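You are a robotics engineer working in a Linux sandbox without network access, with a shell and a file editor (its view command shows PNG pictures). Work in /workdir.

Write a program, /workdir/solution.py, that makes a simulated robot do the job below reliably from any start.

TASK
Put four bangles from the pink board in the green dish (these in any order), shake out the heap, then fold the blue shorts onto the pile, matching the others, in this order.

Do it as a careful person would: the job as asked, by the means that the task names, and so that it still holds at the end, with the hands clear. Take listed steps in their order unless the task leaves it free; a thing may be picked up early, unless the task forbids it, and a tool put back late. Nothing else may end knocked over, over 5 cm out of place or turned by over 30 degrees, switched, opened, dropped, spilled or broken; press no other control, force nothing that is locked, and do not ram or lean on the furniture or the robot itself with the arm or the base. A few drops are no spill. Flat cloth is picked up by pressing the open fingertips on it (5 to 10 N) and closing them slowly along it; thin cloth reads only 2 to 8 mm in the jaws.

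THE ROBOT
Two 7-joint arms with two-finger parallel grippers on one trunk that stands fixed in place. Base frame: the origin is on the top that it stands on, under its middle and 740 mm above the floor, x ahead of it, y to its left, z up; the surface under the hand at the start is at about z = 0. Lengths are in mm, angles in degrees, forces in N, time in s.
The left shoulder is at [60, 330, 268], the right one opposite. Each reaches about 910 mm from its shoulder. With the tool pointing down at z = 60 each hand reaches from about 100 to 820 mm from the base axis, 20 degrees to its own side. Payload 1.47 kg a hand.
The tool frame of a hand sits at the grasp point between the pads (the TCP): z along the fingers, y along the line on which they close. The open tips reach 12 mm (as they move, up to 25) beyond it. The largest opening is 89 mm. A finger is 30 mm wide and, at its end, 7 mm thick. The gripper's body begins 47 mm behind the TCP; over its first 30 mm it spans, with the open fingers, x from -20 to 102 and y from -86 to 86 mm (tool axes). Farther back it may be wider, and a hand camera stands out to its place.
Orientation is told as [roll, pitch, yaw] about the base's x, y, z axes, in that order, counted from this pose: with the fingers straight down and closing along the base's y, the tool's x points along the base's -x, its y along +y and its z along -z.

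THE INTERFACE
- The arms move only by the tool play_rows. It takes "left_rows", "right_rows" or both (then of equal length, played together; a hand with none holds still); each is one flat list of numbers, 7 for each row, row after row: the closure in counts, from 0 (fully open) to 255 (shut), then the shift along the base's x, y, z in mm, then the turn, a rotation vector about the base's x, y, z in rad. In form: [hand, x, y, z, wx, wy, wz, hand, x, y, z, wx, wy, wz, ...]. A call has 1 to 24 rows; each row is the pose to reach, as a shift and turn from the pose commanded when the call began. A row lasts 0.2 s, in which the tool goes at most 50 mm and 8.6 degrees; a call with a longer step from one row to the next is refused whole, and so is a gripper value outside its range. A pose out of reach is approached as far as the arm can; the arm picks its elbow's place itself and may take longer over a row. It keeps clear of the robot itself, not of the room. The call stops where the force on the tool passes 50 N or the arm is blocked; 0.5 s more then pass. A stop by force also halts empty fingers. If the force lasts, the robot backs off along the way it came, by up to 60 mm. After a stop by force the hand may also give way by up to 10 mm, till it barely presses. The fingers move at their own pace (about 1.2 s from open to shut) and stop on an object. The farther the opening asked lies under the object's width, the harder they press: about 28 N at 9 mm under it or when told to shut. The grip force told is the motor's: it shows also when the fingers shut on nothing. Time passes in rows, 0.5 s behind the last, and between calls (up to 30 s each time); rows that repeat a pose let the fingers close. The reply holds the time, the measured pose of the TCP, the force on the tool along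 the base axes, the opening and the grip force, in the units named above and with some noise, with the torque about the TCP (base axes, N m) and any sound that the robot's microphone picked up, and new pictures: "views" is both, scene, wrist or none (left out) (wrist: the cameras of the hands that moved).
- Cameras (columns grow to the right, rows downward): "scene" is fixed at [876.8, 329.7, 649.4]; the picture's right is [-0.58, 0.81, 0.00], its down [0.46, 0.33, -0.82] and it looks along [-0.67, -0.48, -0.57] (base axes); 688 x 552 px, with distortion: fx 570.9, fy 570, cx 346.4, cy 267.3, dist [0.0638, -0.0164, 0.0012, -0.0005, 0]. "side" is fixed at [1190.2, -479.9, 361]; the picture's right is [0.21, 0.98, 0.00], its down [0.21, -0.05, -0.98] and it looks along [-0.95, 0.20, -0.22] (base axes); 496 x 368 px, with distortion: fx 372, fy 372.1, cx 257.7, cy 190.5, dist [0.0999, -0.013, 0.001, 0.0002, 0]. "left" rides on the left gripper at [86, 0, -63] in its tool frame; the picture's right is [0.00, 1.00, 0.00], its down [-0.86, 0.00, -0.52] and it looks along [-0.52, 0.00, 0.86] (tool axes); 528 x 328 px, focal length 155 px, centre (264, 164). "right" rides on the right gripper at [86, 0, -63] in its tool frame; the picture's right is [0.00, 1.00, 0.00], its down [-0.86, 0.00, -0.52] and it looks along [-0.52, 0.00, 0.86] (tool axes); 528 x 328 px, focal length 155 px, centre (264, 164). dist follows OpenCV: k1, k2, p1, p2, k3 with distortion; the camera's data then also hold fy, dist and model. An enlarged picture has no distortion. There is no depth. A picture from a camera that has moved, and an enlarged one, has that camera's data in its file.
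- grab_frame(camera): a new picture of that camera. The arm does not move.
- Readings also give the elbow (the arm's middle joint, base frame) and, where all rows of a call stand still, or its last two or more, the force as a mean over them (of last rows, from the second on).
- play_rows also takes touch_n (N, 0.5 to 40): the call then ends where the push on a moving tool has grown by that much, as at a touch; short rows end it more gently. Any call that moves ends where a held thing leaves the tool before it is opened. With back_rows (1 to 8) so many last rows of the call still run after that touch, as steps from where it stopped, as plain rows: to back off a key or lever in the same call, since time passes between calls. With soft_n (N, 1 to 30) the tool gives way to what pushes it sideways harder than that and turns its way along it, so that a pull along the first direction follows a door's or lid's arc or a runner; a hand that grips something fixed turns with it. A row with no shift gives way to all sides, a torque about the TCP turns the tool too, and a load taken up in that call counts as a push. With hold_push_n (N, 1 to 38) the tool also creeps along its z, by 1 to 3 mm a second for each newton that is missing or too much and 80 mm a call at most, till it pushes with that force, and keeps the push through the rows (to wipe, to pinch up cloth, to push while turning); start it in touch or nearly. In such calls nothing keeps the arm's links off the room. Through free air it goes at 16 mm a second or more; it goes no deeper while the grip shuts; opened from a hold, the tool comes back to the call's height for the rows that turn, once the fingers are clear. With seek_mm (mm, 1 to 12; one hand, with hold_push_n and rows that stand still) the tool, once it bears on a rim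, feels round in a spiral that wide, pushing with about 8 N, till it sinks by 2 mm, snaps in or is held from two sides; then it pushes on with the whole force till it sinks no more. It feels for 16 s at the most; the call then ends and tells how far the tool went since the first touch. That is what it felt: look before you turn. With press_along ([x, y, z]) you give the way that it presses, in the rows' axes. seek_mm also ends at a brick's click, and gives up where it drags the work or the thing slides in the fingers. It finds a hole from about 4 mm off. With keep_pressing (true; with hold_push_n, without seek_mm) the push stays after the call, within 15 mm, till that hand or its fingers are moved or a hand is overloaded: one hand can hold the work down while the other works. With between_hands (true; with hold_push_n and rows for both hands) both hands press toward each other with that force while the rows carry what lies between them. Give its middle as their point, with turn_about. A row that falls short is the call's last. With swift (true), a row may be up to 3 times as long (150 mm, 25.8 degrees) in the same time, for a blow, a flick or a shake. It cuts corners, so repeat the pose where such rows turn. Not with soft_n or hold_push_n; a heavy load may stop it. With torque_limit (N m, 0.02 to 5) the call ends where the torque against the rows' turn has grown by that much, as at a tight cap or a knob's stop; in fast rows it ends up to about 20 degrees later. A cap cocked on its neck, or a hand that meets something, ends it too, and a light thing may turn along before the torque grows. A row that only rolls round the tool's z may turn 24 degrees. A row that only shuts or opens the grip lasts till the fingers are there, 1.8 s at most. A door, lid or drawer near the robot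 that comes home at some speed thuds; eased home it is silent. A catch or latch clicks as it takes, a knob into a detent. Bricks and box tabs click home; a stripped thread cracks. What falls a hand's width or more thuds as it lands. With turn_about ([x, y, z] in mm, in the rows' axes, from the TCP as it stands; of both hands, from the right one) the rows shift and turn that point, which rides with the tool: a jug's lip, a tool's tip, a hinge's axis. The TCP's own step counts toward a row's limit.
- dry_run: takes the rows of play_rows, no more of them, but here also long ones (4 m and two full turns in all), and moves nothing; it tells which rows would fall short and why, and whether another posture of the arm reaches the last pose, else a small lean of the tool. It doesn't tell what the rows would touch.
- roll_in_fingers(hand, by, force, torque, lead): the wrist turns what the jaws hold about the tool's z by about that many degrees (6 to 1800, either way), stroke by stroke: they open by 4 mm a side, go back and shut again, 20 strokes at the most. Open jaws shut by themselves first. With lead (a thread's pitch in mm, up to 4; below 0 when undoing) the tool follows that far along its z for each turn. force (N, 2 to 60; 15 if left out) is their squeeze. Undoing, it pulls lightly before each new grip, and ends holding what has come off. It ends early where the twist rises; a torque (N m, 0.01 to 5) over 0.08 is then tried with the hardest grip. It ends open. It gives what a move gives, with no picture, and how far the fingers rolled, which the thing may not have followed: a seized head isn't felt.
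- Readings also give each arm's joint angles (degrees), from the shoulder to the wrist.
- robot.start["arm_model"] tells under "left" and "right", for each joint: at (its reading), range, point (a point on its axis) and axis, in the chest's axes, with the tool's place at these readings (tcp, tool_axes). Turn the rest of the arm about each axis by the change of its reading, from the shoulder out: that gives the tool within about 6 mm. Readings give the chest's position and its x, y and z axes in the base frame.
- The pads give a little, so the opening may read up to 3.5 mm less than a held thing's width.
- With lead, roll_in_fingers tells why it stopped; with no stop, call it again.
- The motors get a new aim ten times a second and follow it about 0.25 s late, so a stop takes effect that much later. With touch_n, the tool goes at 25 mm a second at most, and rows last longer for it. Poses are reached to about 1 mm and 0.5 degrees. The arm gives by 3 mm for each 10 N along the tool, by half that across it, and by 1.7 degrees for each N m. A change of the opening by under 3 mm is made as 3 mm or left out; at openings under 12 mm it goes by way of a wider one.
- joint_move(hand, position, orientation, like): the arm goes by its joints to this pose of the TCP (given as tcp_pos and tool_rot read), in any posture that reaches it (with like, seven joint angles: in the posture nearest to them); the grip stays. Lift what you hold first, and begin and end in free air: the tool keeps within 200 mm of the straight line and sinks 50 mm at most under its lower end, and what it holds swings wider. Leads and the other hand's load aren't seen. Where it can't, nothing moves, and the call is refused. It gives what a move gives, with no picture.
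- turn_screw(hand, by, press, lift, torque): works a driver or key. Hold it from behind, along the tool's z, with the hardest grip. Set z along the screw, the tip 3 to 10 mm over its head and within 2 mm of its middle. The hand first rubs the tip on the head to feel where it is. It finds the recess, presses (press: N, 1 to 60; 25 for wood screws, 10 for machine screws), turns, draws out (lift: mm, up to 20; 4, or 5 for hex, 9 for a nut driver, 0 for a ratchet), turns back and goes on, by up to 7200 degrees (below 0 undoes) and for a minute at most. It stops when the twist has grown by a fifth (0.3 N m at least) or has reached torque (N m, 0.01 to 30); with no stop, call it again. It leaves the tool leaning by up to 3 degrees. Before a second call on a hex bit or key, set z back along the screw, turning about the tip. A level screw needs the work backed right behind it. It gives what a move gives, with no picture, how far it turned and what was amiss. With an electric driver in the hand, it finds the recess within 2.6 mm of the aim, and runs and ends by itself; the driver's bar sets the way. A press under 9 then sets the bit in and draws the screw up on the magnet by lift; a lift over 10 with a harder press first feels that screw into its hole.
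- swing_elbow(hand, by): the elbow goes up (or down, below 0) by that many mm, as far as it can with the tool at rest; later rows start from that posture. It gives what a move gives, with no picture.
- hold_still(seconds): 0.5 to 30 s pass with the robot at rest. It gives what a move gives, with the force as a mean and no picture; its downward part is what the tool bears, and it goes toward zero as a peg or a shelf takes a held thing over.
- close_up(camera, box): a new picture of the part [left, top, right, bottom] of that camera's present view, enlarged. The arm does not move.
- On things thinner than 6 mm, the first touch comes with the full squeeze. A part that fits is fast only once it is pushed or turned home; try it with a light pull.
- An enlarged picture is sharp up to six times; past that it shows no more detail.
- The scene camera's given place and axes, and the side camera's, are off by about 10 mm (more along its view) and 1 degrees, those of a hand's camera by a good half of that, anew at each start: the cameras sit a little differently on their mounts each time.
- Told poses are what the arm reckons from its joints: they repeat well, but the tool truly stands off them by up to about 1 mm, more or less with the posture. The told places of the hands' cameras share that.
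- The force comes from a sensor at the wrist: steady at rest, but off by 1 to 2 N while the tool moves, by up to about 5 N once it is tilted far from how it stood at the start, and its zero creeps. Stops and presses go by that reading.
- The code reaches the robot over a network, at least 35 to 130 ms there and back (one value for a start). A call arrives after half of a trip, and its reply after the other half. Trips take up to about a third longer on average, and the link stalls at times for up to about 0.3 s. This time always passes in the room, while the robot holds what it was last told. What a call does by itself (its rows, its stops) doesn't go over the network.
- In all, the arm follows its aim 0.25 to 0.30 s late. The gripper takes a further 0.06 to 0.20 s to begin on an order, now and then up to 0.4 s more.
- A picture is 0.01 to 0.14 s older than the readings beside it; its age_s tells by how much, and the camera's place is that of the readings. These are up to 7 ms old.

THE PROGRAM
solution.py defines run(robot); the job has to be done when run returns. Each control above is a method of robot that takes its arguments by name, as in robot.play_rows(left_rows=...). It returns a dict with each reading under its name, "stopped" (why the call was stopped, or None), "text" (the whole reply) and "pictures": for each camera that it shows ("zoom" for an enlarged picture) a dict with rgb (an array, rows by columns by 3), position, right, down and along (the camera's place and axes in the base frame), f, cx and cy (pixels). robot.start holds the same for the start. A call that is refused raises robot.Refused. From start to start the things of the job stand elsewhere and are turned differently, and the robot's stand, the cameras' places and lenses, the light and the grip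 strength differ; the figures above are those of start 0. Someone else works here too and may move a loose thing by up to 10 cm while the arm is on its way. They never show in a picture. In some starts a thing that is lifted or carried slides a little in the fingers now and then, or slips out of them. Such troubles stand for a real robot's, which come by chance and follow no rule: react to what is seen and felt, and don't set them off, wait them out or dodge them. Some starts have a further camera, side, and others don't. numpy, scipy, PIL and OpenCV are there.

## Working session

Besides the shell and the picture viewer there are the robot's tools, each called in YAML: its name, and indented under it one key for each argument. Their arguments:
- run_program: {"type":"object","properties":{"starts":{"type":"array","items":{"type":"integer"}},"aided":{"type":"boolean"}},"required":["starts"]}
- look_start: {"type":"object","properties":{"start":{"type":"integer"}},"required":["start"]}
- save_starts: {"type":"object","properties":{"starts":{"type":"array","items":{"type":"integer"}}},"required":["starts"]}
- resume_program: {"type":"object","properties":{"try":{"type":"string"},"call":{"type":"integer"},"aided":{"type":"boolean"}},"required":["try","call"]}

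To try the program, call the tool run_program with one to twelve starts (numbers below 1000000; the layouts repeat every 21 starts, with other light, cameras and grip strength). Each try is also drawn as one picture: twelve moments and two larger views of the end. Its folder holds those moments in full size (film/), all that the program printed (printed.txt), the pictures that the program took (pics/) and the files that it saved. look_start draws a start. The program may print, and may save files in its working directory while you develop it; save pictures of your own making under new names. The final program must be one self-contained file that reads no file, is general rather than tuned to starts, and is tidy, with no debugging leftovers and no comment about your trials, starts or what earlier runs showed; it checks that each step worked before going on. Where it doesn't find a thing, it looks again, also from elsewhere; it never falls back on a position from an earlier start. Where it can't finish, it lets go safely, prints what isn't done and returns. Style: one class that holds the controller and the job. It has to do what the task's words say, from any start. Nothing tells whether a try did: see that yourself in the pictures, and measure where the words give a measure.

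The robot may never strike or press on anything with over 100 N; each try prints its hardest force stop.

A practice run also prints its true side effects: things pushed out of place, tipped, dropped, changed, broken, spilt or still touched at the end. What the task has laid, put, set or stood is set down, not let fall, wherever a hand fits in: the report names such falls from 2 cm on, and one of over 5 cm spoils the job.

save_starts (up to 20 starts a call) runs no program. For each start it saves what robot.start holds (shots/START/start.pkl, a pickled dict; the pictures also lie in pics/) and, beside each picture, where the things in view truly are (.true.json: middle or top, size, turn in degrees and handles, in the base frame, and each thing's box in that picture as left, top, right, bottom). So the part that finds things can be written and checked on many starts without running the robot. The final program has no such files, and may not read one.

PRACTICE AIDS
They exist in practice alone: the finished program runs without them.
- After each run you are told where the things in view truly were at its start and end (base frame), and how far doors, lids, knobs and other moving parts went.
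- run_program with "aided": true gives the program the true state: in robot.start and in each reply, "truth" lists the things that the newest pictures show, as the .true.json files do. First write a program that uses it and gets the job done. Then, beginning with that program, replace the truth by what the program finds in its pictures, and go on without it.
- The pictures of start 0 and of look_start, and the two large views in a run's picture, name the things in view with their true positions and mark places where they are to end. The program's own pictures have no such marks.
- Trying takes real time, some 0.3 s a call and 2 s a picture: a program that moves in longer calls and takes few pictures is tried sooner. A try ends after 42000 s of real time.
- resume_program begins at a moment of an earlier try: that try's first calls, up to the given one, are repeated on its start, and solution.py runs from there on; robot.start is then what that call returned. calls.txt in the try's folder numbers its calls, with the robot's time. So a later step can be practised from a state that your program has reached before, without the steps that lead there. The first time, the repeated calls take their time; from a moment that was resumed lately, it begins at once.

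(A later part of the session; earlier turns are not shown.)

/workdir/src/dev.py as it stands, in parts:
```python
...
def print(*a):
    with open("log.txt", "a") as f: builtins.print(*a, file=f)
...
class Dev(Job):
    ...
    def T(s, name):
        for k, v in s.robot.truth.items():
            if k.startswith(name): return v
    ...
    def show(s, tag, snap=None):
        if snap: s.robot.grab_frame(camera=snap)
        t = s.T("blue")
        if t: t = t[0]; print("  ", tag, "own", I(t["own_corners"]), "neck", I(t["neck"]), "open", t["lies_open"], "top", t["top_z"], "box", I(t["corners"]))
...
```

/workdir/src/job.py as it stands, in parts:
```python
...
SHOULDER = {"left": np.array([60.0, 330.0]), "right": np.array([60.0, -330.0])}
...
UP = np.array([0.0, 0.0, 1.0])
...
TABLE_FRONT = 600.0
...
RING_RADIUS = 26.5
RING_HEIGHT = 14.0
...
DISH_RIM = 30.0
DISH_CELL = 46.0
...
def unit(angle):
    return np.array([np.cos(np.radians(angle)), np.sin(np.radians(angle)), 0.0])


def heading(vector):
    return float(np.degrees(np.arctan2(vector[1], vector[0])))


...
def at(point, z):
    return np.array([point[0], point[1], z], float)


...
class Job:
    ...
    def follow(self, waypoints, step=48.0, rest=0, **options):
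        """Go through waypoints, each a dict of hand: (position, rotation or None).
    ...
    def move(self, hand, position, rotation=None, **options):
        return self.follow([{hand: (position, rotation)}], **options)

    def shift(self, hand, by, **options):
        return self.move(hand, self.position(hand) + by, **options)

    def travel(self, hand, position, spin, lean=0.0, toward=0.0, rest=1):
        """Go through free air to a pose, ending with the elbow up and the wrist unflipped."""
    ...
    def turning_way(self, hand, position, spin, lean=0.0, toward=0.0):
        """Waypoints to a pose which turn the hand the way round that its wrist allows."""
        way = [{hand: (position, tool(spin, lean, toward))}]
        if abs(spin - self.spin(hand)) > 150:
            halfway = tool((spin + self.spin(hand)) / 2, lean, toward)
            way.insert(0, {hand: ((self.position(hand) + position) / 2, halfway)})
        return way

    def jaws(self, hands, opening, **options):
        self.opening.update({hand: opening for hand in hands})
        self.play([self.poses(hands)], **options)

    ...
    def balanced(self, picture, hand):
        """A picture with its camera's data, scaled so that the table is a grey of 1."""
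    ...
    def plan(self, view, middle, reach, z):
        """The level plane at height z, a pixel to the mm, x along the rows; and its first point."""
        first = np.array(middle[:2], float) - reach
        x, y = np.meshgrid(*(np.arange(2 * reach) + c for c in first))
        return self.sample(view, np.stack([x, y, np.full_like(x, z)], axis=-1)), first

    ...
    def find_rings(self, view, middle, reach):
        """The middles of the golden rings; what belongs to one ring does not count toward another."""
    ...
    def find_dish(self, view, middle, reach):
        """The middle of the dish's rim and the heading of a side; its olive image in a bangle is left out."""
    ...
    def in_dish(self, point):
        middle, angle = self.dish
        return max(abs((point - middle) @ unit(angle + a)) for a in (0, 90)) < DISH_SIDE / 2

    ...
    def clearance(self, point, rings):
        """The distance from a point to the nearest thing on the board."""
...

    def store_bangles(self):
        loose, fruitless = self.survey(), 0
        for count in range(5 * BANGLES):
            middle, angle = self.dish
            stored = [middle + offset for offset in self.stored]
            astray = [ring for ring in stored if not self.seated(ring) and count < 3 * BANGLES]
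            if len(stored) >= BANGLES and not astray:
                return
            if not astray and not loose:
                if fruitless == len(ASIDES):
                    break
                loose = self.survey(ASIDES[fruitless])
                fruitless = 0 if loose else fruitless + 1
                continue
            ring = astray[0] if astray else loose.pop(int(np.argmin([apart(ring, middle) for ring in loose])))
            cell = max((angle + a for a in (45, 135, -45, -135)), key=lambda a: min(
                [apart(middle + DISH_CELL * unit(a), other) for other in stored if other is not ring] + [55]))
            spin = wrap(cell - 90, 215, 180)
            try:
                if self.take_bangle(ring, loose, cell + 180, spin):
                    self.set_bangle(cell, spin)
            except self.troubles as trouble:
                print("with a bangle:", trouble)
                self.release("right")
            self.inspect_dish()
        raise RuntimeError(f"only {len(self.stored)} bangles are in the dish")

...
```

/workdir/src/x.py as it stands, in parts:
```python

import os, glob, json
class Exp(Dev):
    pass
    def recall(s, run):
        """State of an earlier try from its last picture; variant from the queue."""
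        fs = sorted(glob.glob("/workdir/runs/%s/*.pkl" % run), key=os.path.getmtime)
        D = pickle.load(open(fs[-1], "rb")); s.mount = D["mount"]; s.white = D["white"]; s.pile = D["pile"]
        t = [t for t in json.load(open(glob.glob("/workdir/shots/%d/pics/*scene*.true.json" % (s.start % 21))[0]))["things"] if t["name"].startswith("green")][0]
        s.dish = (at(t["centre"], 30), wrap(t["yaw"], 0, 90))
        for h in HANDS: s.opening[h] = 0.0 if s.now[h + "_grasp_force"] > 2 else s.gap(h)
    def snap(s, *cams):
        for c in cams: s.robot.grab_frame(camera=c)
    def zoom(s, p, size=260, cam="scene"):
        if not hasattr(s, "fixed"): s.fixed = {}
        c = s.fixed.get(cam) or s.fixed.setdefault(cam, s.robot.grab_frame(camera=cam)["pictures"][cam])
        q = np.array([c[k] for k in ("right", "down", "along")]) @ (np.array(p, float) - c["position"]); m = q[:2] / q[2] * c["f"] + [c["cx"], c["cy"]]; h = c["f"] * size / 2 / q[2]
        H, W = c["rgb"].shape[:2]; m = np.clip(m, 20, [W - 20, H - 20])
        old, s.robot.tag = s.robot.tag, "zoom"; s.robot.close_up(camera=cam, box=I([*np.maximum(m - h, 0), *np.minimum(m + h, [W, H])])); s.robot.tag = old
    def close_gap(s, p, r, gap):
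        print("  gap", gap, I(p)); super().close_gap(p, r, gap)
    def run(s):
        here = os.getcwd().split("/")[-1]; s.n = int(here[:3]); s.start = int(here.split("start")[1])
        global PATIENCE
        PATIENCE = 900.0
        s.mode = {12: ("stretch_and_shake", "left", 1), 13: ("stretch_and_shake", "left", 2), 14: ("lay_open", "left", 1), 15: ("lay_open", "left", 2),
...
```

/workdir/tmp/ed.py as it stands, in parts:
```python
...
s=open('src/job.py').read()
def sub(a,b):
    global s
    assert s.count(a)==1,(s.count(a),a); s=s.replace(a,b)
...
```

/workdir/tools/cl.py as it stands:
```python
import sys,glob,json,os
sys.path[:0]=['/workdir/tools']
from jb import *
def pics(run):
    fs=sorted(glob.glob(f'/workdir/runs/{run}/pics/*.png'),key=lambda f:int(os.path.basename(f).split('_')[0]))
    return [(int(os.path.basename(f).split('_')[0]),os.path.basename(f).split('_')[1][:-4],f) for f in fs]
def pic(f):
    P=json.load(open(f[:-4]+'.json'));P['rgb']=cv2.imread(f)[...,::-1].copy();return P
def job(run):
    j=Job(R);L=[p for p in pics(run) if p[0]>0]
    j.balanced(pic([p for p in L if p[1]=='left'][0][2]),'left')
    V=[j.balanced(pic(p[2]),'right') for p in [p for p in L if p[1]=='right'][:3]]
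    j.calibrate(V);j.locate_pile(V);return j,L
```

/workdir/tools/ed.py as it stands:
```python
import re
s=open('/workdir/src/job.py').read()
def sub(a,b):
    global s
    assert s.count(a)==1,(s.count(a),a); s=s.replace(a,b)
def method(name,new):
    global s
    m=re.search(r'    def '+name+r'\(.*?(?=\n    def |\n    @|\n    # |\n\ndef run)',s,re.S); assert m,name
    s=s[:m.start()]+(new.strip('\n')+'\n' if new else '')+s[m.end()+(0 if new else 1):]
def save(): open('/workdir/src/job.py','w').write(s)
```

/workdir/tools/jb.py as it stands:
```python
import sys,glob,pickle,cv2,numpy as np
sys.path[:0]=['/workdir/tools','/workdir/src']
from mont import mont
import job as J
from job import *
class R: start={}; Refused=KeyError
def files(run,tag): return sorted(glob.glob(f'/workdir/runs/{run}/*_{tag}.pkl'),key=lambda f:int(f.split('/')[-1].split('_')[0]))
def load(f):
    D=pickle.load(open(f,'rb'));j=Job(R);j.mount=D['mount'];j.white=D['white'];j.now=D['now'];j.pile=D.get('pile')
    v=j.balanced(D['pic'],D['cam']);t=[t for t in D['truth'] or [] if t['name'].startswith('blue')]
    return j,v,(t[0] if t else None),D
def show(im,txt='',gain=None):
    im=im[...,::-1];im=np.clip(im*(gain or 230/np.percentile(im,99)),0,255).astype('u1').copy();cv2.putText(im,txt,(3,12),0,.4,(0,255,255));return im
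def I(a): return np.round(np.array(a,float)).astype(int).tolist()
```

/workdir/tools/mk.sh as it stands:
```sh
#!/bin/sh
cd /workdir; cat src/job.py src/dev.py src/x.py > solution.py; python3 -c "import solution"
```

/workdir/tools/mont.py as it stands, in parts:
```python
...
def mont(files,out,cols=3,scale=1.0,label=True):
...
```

View /workdir/runs/073_start75/film.png

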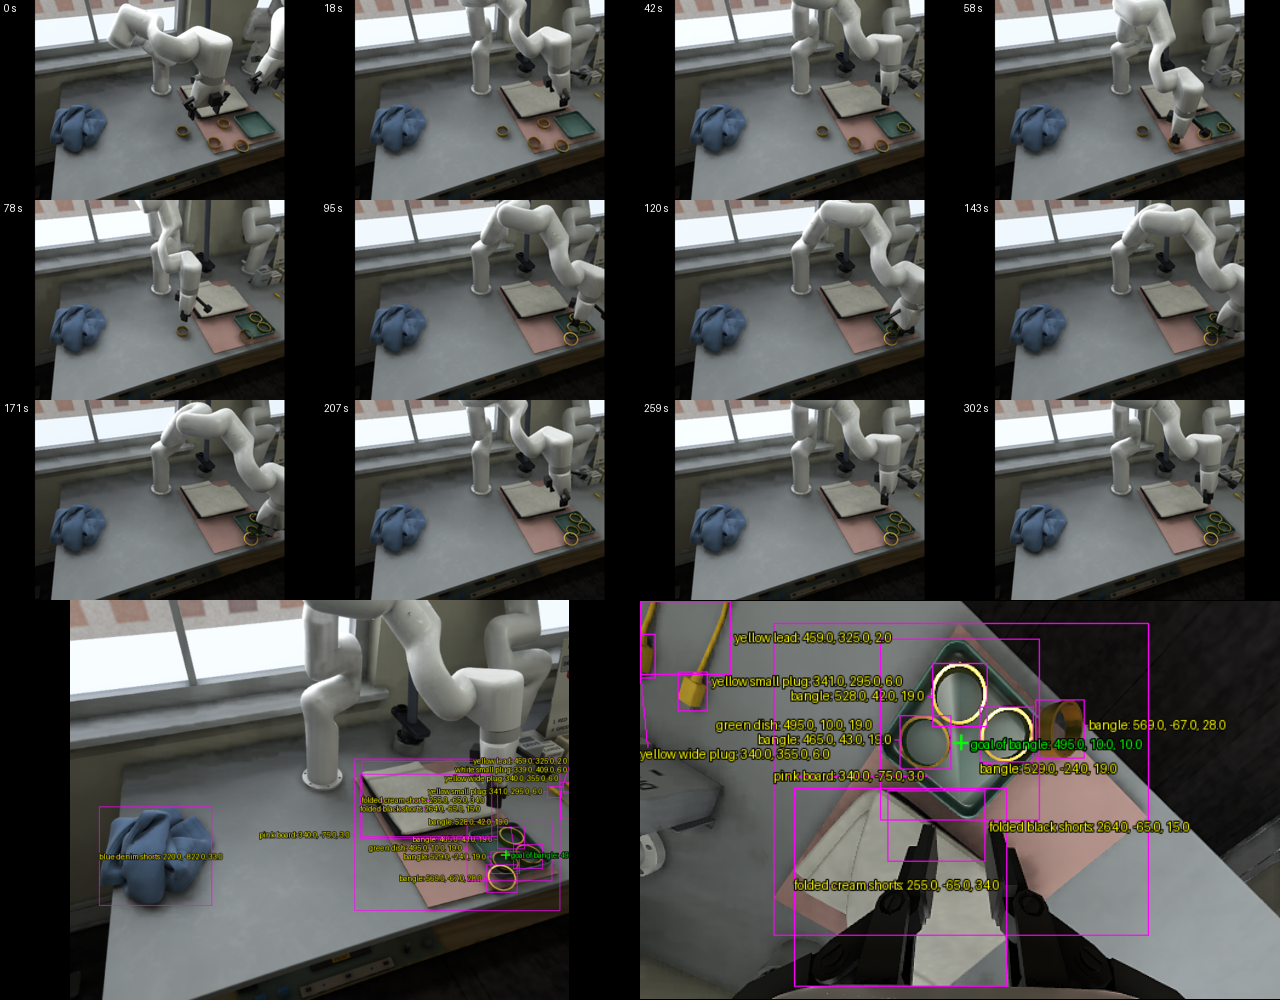

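View /workdir/tmp/a.png

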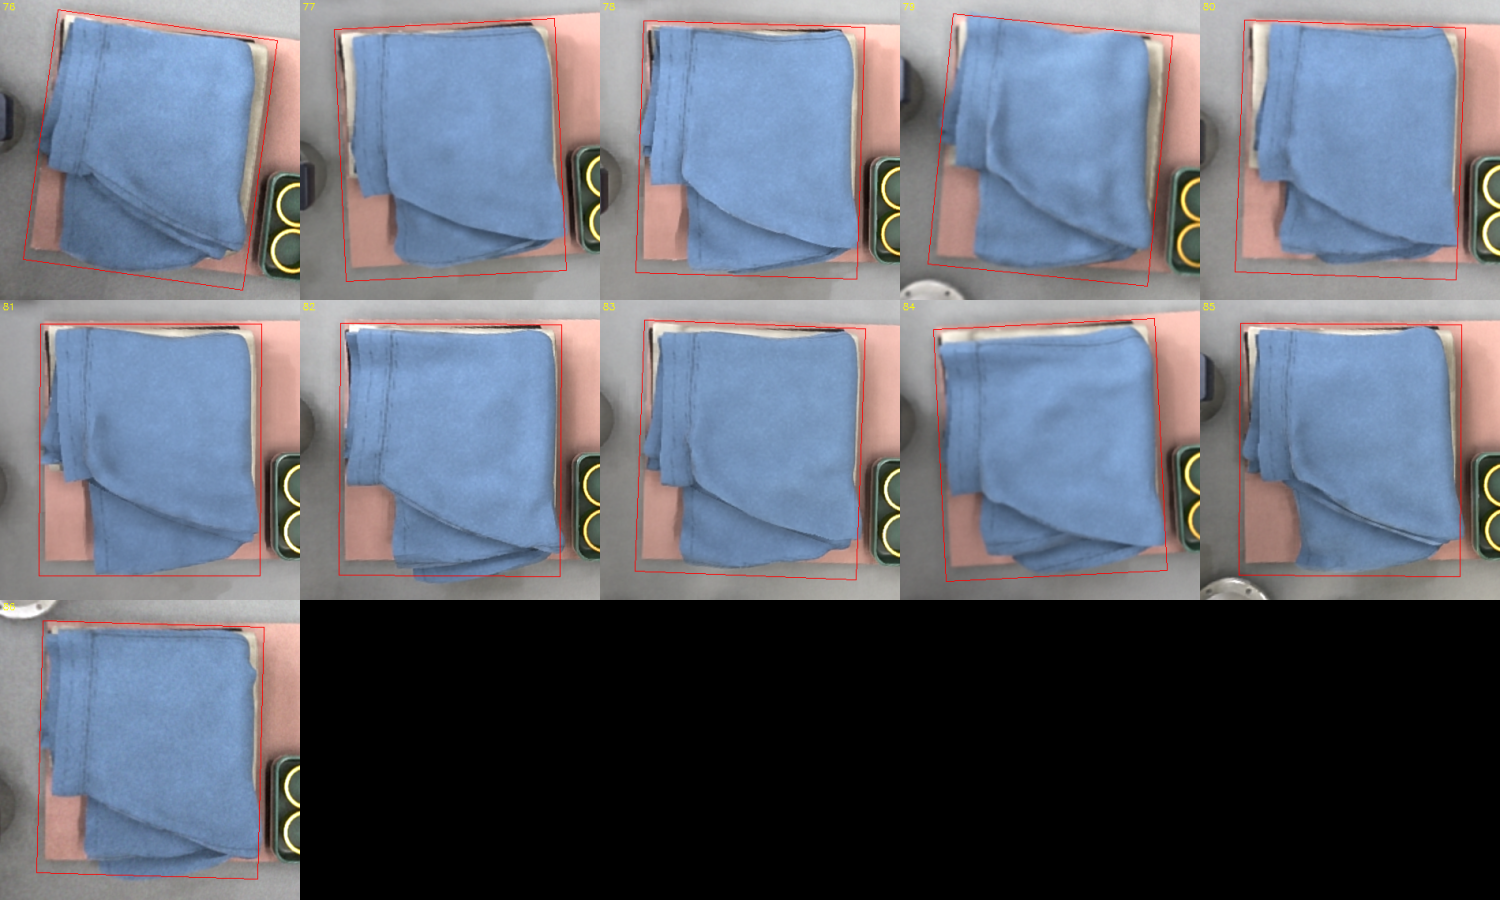

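```bash
cd /workdir; cat > tmp/e6.py <<'E'
import sys;sys.path[:0]=['/workdir/tools']
from cl import *
j,L=job('073_start75');out=[]
for n,k,f in L:
    if k not in('right','zoom') or n<40 or n>175: continue
    v=j.balanced(pic(f),'right');d=j.find_dish(v,(495,10),260);r=j.find_rings(v,(520,-20),200)
    print(n,k,I(v['origin']),d and I(d[0][:2]),[I(x[:2]) for x in r])
    if n in(45,61,63,70,81,83,86,88,92,94,96,98,100,102,104):
        im,first=j.plan(v,(525,-25),130,RING_HEIGHT);im=show(im,str(n))
        for x in r: cv2.circle(im,tuple(I(x[:2]-first)),3,(0,0,255),-1)
        out.append(im)
mont(out,'tmp/a.png',5)
E
python3 tmp/e6.py; sed -n 90,175p runs/073_start75/calls.txt | awk '{printf "%s:%s:%s ",$1,$2,substr($4,1,5)}'
```

```text
41 right [665, -78, 168] None [[580, -121], [515, 54]]
53 right [497, 13, 253] [495, 12] [[530, 45]]
54 zoom [497, 13, 253] [496, 11] [[531, 44]]
57 right [618, -187, 168] None [[532, -70]]
65 right [546, 85, 144] [496, 11] [[529, 38], [380, 21]]
72 right [496, 13, 252] [495, 12] [[553, -80], [529, 45], [464, 46]]
73 zoom [496, 13, 252] [495, 11] [[553, -81], [530, 45], [464, 46]]
76 right [465, -259, 168] None []
84 right [572, 56, 144] [495, 12] [[454, 45], [522, 41], [487, 0]]
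97 right [497, 11, 252] [496, 12] [[573, -69], [530, 46], [465, 46], [532, -26]]
98 zoom [497, 11, 252] [496, 11] [[573, -70], [531, 46], [532, -27], [465, 46]]
100 right [421, -270, 382] [494, 8] [[574, -56], [534, -14], [533, 54], [468, 56]]
104 right [369, 33, 462] [495, 12] [[573, -66], [532, 43], [534, -25], [467, 45]]
106 right [481, -49, 302] [495, 11] [[574, -65], [531, 48], [466, 48], [532, -23]]
110 right [495, 8, 253] [496, 12] [[573, -69], [531, 46], [465, 46], [532, -26]]
111 zoom [495, 8, 253] [496, 11] [[573, -69], [531, 46], [465, 46], [532, -27]]
113 right [653, -100, 168] [494, 11] [[511, 56], [547, -58], [450, 67], [518, -15]]
116 right [571, -144, 168] [494, 9] [[453, 63], [567, -51], [523, -13]]
119 right [646, -95, 169] [494, 11] [[511, 55], [550, -60], [452, 66], [519, -16]]
121 right [497, 12, 251] [495, 12] [[573, -69], [465, 46], [531, 46], [531, -27]]
122 zoom [497, 12, 251] [496, 11] [[573, -69], [531, 46], [532, -27], [464, 46]]
125 right [420, -270, 383] [494, 8] [[574, -56], [534, -14], [533, 54], [468, 56]]
128 right [371, 31, 462] [495, 12] [[573, -66], [532, 43], [534, -25], [467, 46]]
131 right [480, -47, 302] [496, 12] [[574, -65], [531, 48], [466, 48], [532, -23]]
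134 right [495, 9, 252] [495, 12] [[573, -69], [531, 46], [465, 46], [532, -26]]
135 zoom [495, 9, 252] [496, 11] [[573, -69], [531, 46], [465, 46], [532, -27]]
138 right [653, -99, 168] [495, 12] [[512, 56], [548, -58], [452, 68], [518, -15]]
140 right [572, -144, 168] [494, 9] [[454, 63], [567, -51], [523, -13]]
142 right [646, -95, 168] [495, 11] [[512, 55], [550, -60], [453, 67], [519, -16]]
144 right [496, 11, 252] [495, 12] [[573, -69], [530, 46], [532, -26], [465, 46]]
145 zoom [496, 11, 252] [496, 11] [[573, -69], [531, 46], [532, -27], [465, 46]]
148 right [421, -269, 382] [495, 8] [[575, -56], [534, -14], [533, 55], [468, 56]]
151 right [371, 30, 461] [495, 11] [[574, -66], [533, 43], [535, -25], [467, 44]]
153 right [480, -49, 302] [495, 12] [[574, -65], [531, 48], [466, 48], [532, -23]]
157 right [495, 8, 253] [496, 12] [[573, -68], [530, 46], [465, 47], [532, -26]]
158 zoom [495, 8, 253] [495, 11] [[573, -69], [531, 46], [465, 46], [532, -27]]
160 right [653, -101, 167] [494, 11] [[512, 56], [547, -58], [454, 67], [518, -15]]
162 right [571, -144, 169] [494, 9] [[454, 63], [568, -52], [523, -13]]
166 right [647, -96, 168] [495, 11] [[511, 56], [549, -59], [452, 66], [519, -15]]
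168 right [496, 12, 253] [496, 12] [[573, -69], [530, 46], [465, 46], [532, -26]]
169 zoom [496, 12, 253] [496, 11] [[573, -70], [531, 45], [532, -27], [465, 46]]
171 right [421, -270, 381] [494, 8] [[574, -56], [534, -14], [532, 54], [467, 56]]
174 right [371, 30, 463] [494, 11] [[573, -66], [532, 43], [533, -25], [467, 45]]
90:113.5:play_ 91:113.6:grab_ 92:113.6:close 93:117.5:play_ 94:117.6:grab_ 95:119.7:play_ 96:119.7:grab_ 97:121.2:joint 98:122.2:play_ 99:122.3:grab_ 100:125.4:play_ 101:125.4:grab_ 102:125.5:close 103:128.2:play_ 104:128.2:grab_ 105:130.7:joint 106:131.8:play_ 107:131.8:grab_ 108:135.2:play_ 109:135.3:grab_ 110:138.3:joint 111:139.3:play_ 112:139.4:grab_ 113:139.5:close 114:143.4:play_ 115:143.5:grab_ 116:145.5:play_ 117:145.6:grab_ 118:147.6:play_ 119:147.7:grab_ 120:150.8:play_ 121:150.8:grab_ 122:150.9:close 123:153.5:play_ 124:153.6:grab_ 125:155.3:joint 126:156.3:play_ 127:156.3:grab_ 128:159.1:play_ 129:159.2:grab_ 130:161.3:joint 131:162.3:play_ 132:162.3:grab_ 133:162.4:close 134:166.3:play_ 135:166.4:grab_ 136:168.5:play_ 137:168.5:grab_ 138:170.0:joint 139:171.0:play_ 140:171.1:grab_ 141:174.1:play_ 142:174.2:grab_ 143:174.2:close 144:176.9:play_ 145:177.0:grab_ 146:178.7:joint 147:179.7:play_ 148:179.8:grab_ 149:183.2:play_ 150:183.2:grab_ 151:185.5:joint 152:186.5:play_ 153:186.6:grab_ 154:186.7:close 155:190.6:play_ 156:190.6:grab_ 157:192.7:play_ 158:192.8:grab_ 159:194.2:joint 160:195.3:play_ 161:195.3:grab_ 162:198.4:play_ 163:198.4:grab_ 164:198.5:close 165:201.2:play_ 166:201.2:grab_ 167:203.1:joint 168:204.1:play_ 169:204.2:grab_ 170:206.8:play_ 171:206.9:grab_ 172:209.2:joint 173:210.2:play_ 174:210.2:grab_ 175:210.3:close 
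```

View /workdir/tmp/a.png

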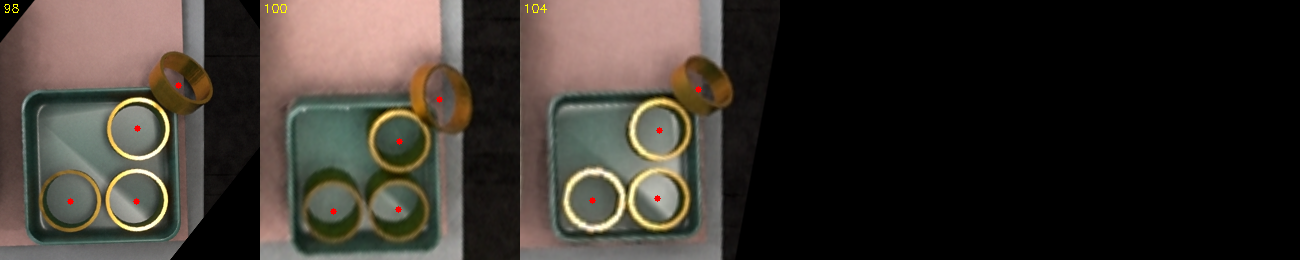

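```bash
cd /workdir; cat > tmp/ed74.py <<'E'
import sys;sys.path[:0]=['/workdir/tools']
from ed import sub,method,save
sub('''    def store_bangles(self):''','''    def level_bangle(self, ring, rings, cell):
        """Stroke over a bangle just above the dish's rim, so that one which leans there comes to lie flat."""
        if self.in_dish(ring):
            way = unit(heading(self.dish[0] + DISH_CELL * unit(cell) - ring))
        else:
            way = max((unit(a) for a in range(0, 360, 15)), key=lambda way: min(
                self.clearance(ring + 45 * way, rings), TABLE_FRONT - ring[0] - 45 * way[0]))
        start = ring - 62 * way
        self.opening["right"] = 20.0
        self.travel("right", at(start, 105), heading(start[:2] - SHOULDER["right"]) + 180)
        if self.move("right", at(start, DISH_RIM + 33), step=10, touch_n=3):
            self.shift("right", 6 * UP)
        self.shift("right", 72 * way, step=10, touch_n=3)
        self.shift("right", 50 * UP)

    def store_bangles(self):''')
sub('''                    self.set_bangle(cell, spin)
''','''                    self.set_bangle(cell, spin)
                else:
                    self.level_bangle(ring, loose, cell)
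''')
save()
x=open('/workdir/src/x0.py').read()
print(x[-400:])
open('/workdir/src/x_072.py','w').write(open('/workdir/src/x.py').read())
open('/workdir/src/x.py','w').write('''
import os
class Exp(Dev):
    def run(s):
        here = os.getcwd().split("/")[-1]; s.start = int(here.split("start")[1]); s.count = 0
        s.mode = [(0, 0, -85), (0, 30, -76), (0, 0, -62), (1, -40, -90), (2, 32, -82), (2, 32, -64), (2, 0, 15),
                  (3, 62, -78), (3, -5, -5), (3, 8, -32), (3, -32, -66), (3, -55, -82)][s.start]
        Job.run(s); s.rings("FINAL")
    def rings(s, tag):
        r = s.robot.grab_frame(camera="scene"); d = s.T("green")[0]["centre"]
        print(tag, "t=%.0f" % s.now["time"], "dish", I(d[:2]), [I(np.array(t["centre"]) - at(d, 0)) for t in s.T("bangle")])
    def set_bangle(s, cell, spin):
        s.count += 1
        if s.count - 1 == s.mode[0]:
            m, a = s.dish; p = m + s.mode[1] * unit(a) + s.mode[2] * unit(a + 90) - RING_RADIUS * unit(cell)
            s.follow(s.turning_way("right", at(p, 80), spin), rest=1); s.jaws(["right"], 30.0); s.shift("right", 100 * UP, rest=3)
            s.rings("DROPPED"); raise RuntimeError("test drop")
        super().set_bangle(cell, spin)
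    def take_bangle(s, ring, *a):
        r = super().take_bangle(ring, *a); print("TAKE", I(ring[:2] - s.dish[0][:2]), r); return r
    def level_bangle(s, *a):
        super().level_bangle(*a); s.rings("LEVELLED")
    def fold_shorts(s): pass
''')
E
python3 tmp/ed74.py; sh tools/mk.sh; cp src/job.py src/job_074.py
```

```text
lip(m, 20, [W - 20, H - 20])
        old, s.robot.tag = s.robot.tag, "zoom"; s.robot.close_up(camera=cam, box=I([*np.maximum(m - h, 0), *np.minimum(m + h, [W, H])])); s.robot.tag = old
    def close_gap(s, p, r, gap):
        print("  gap", gap, I(p)); super().close_gap(p, r, gap)
    def run(s):
        here = os.getcwd().split("/")[-1]; s.n = int(here[:3]); s.start = int(here.split("start")[1])
```

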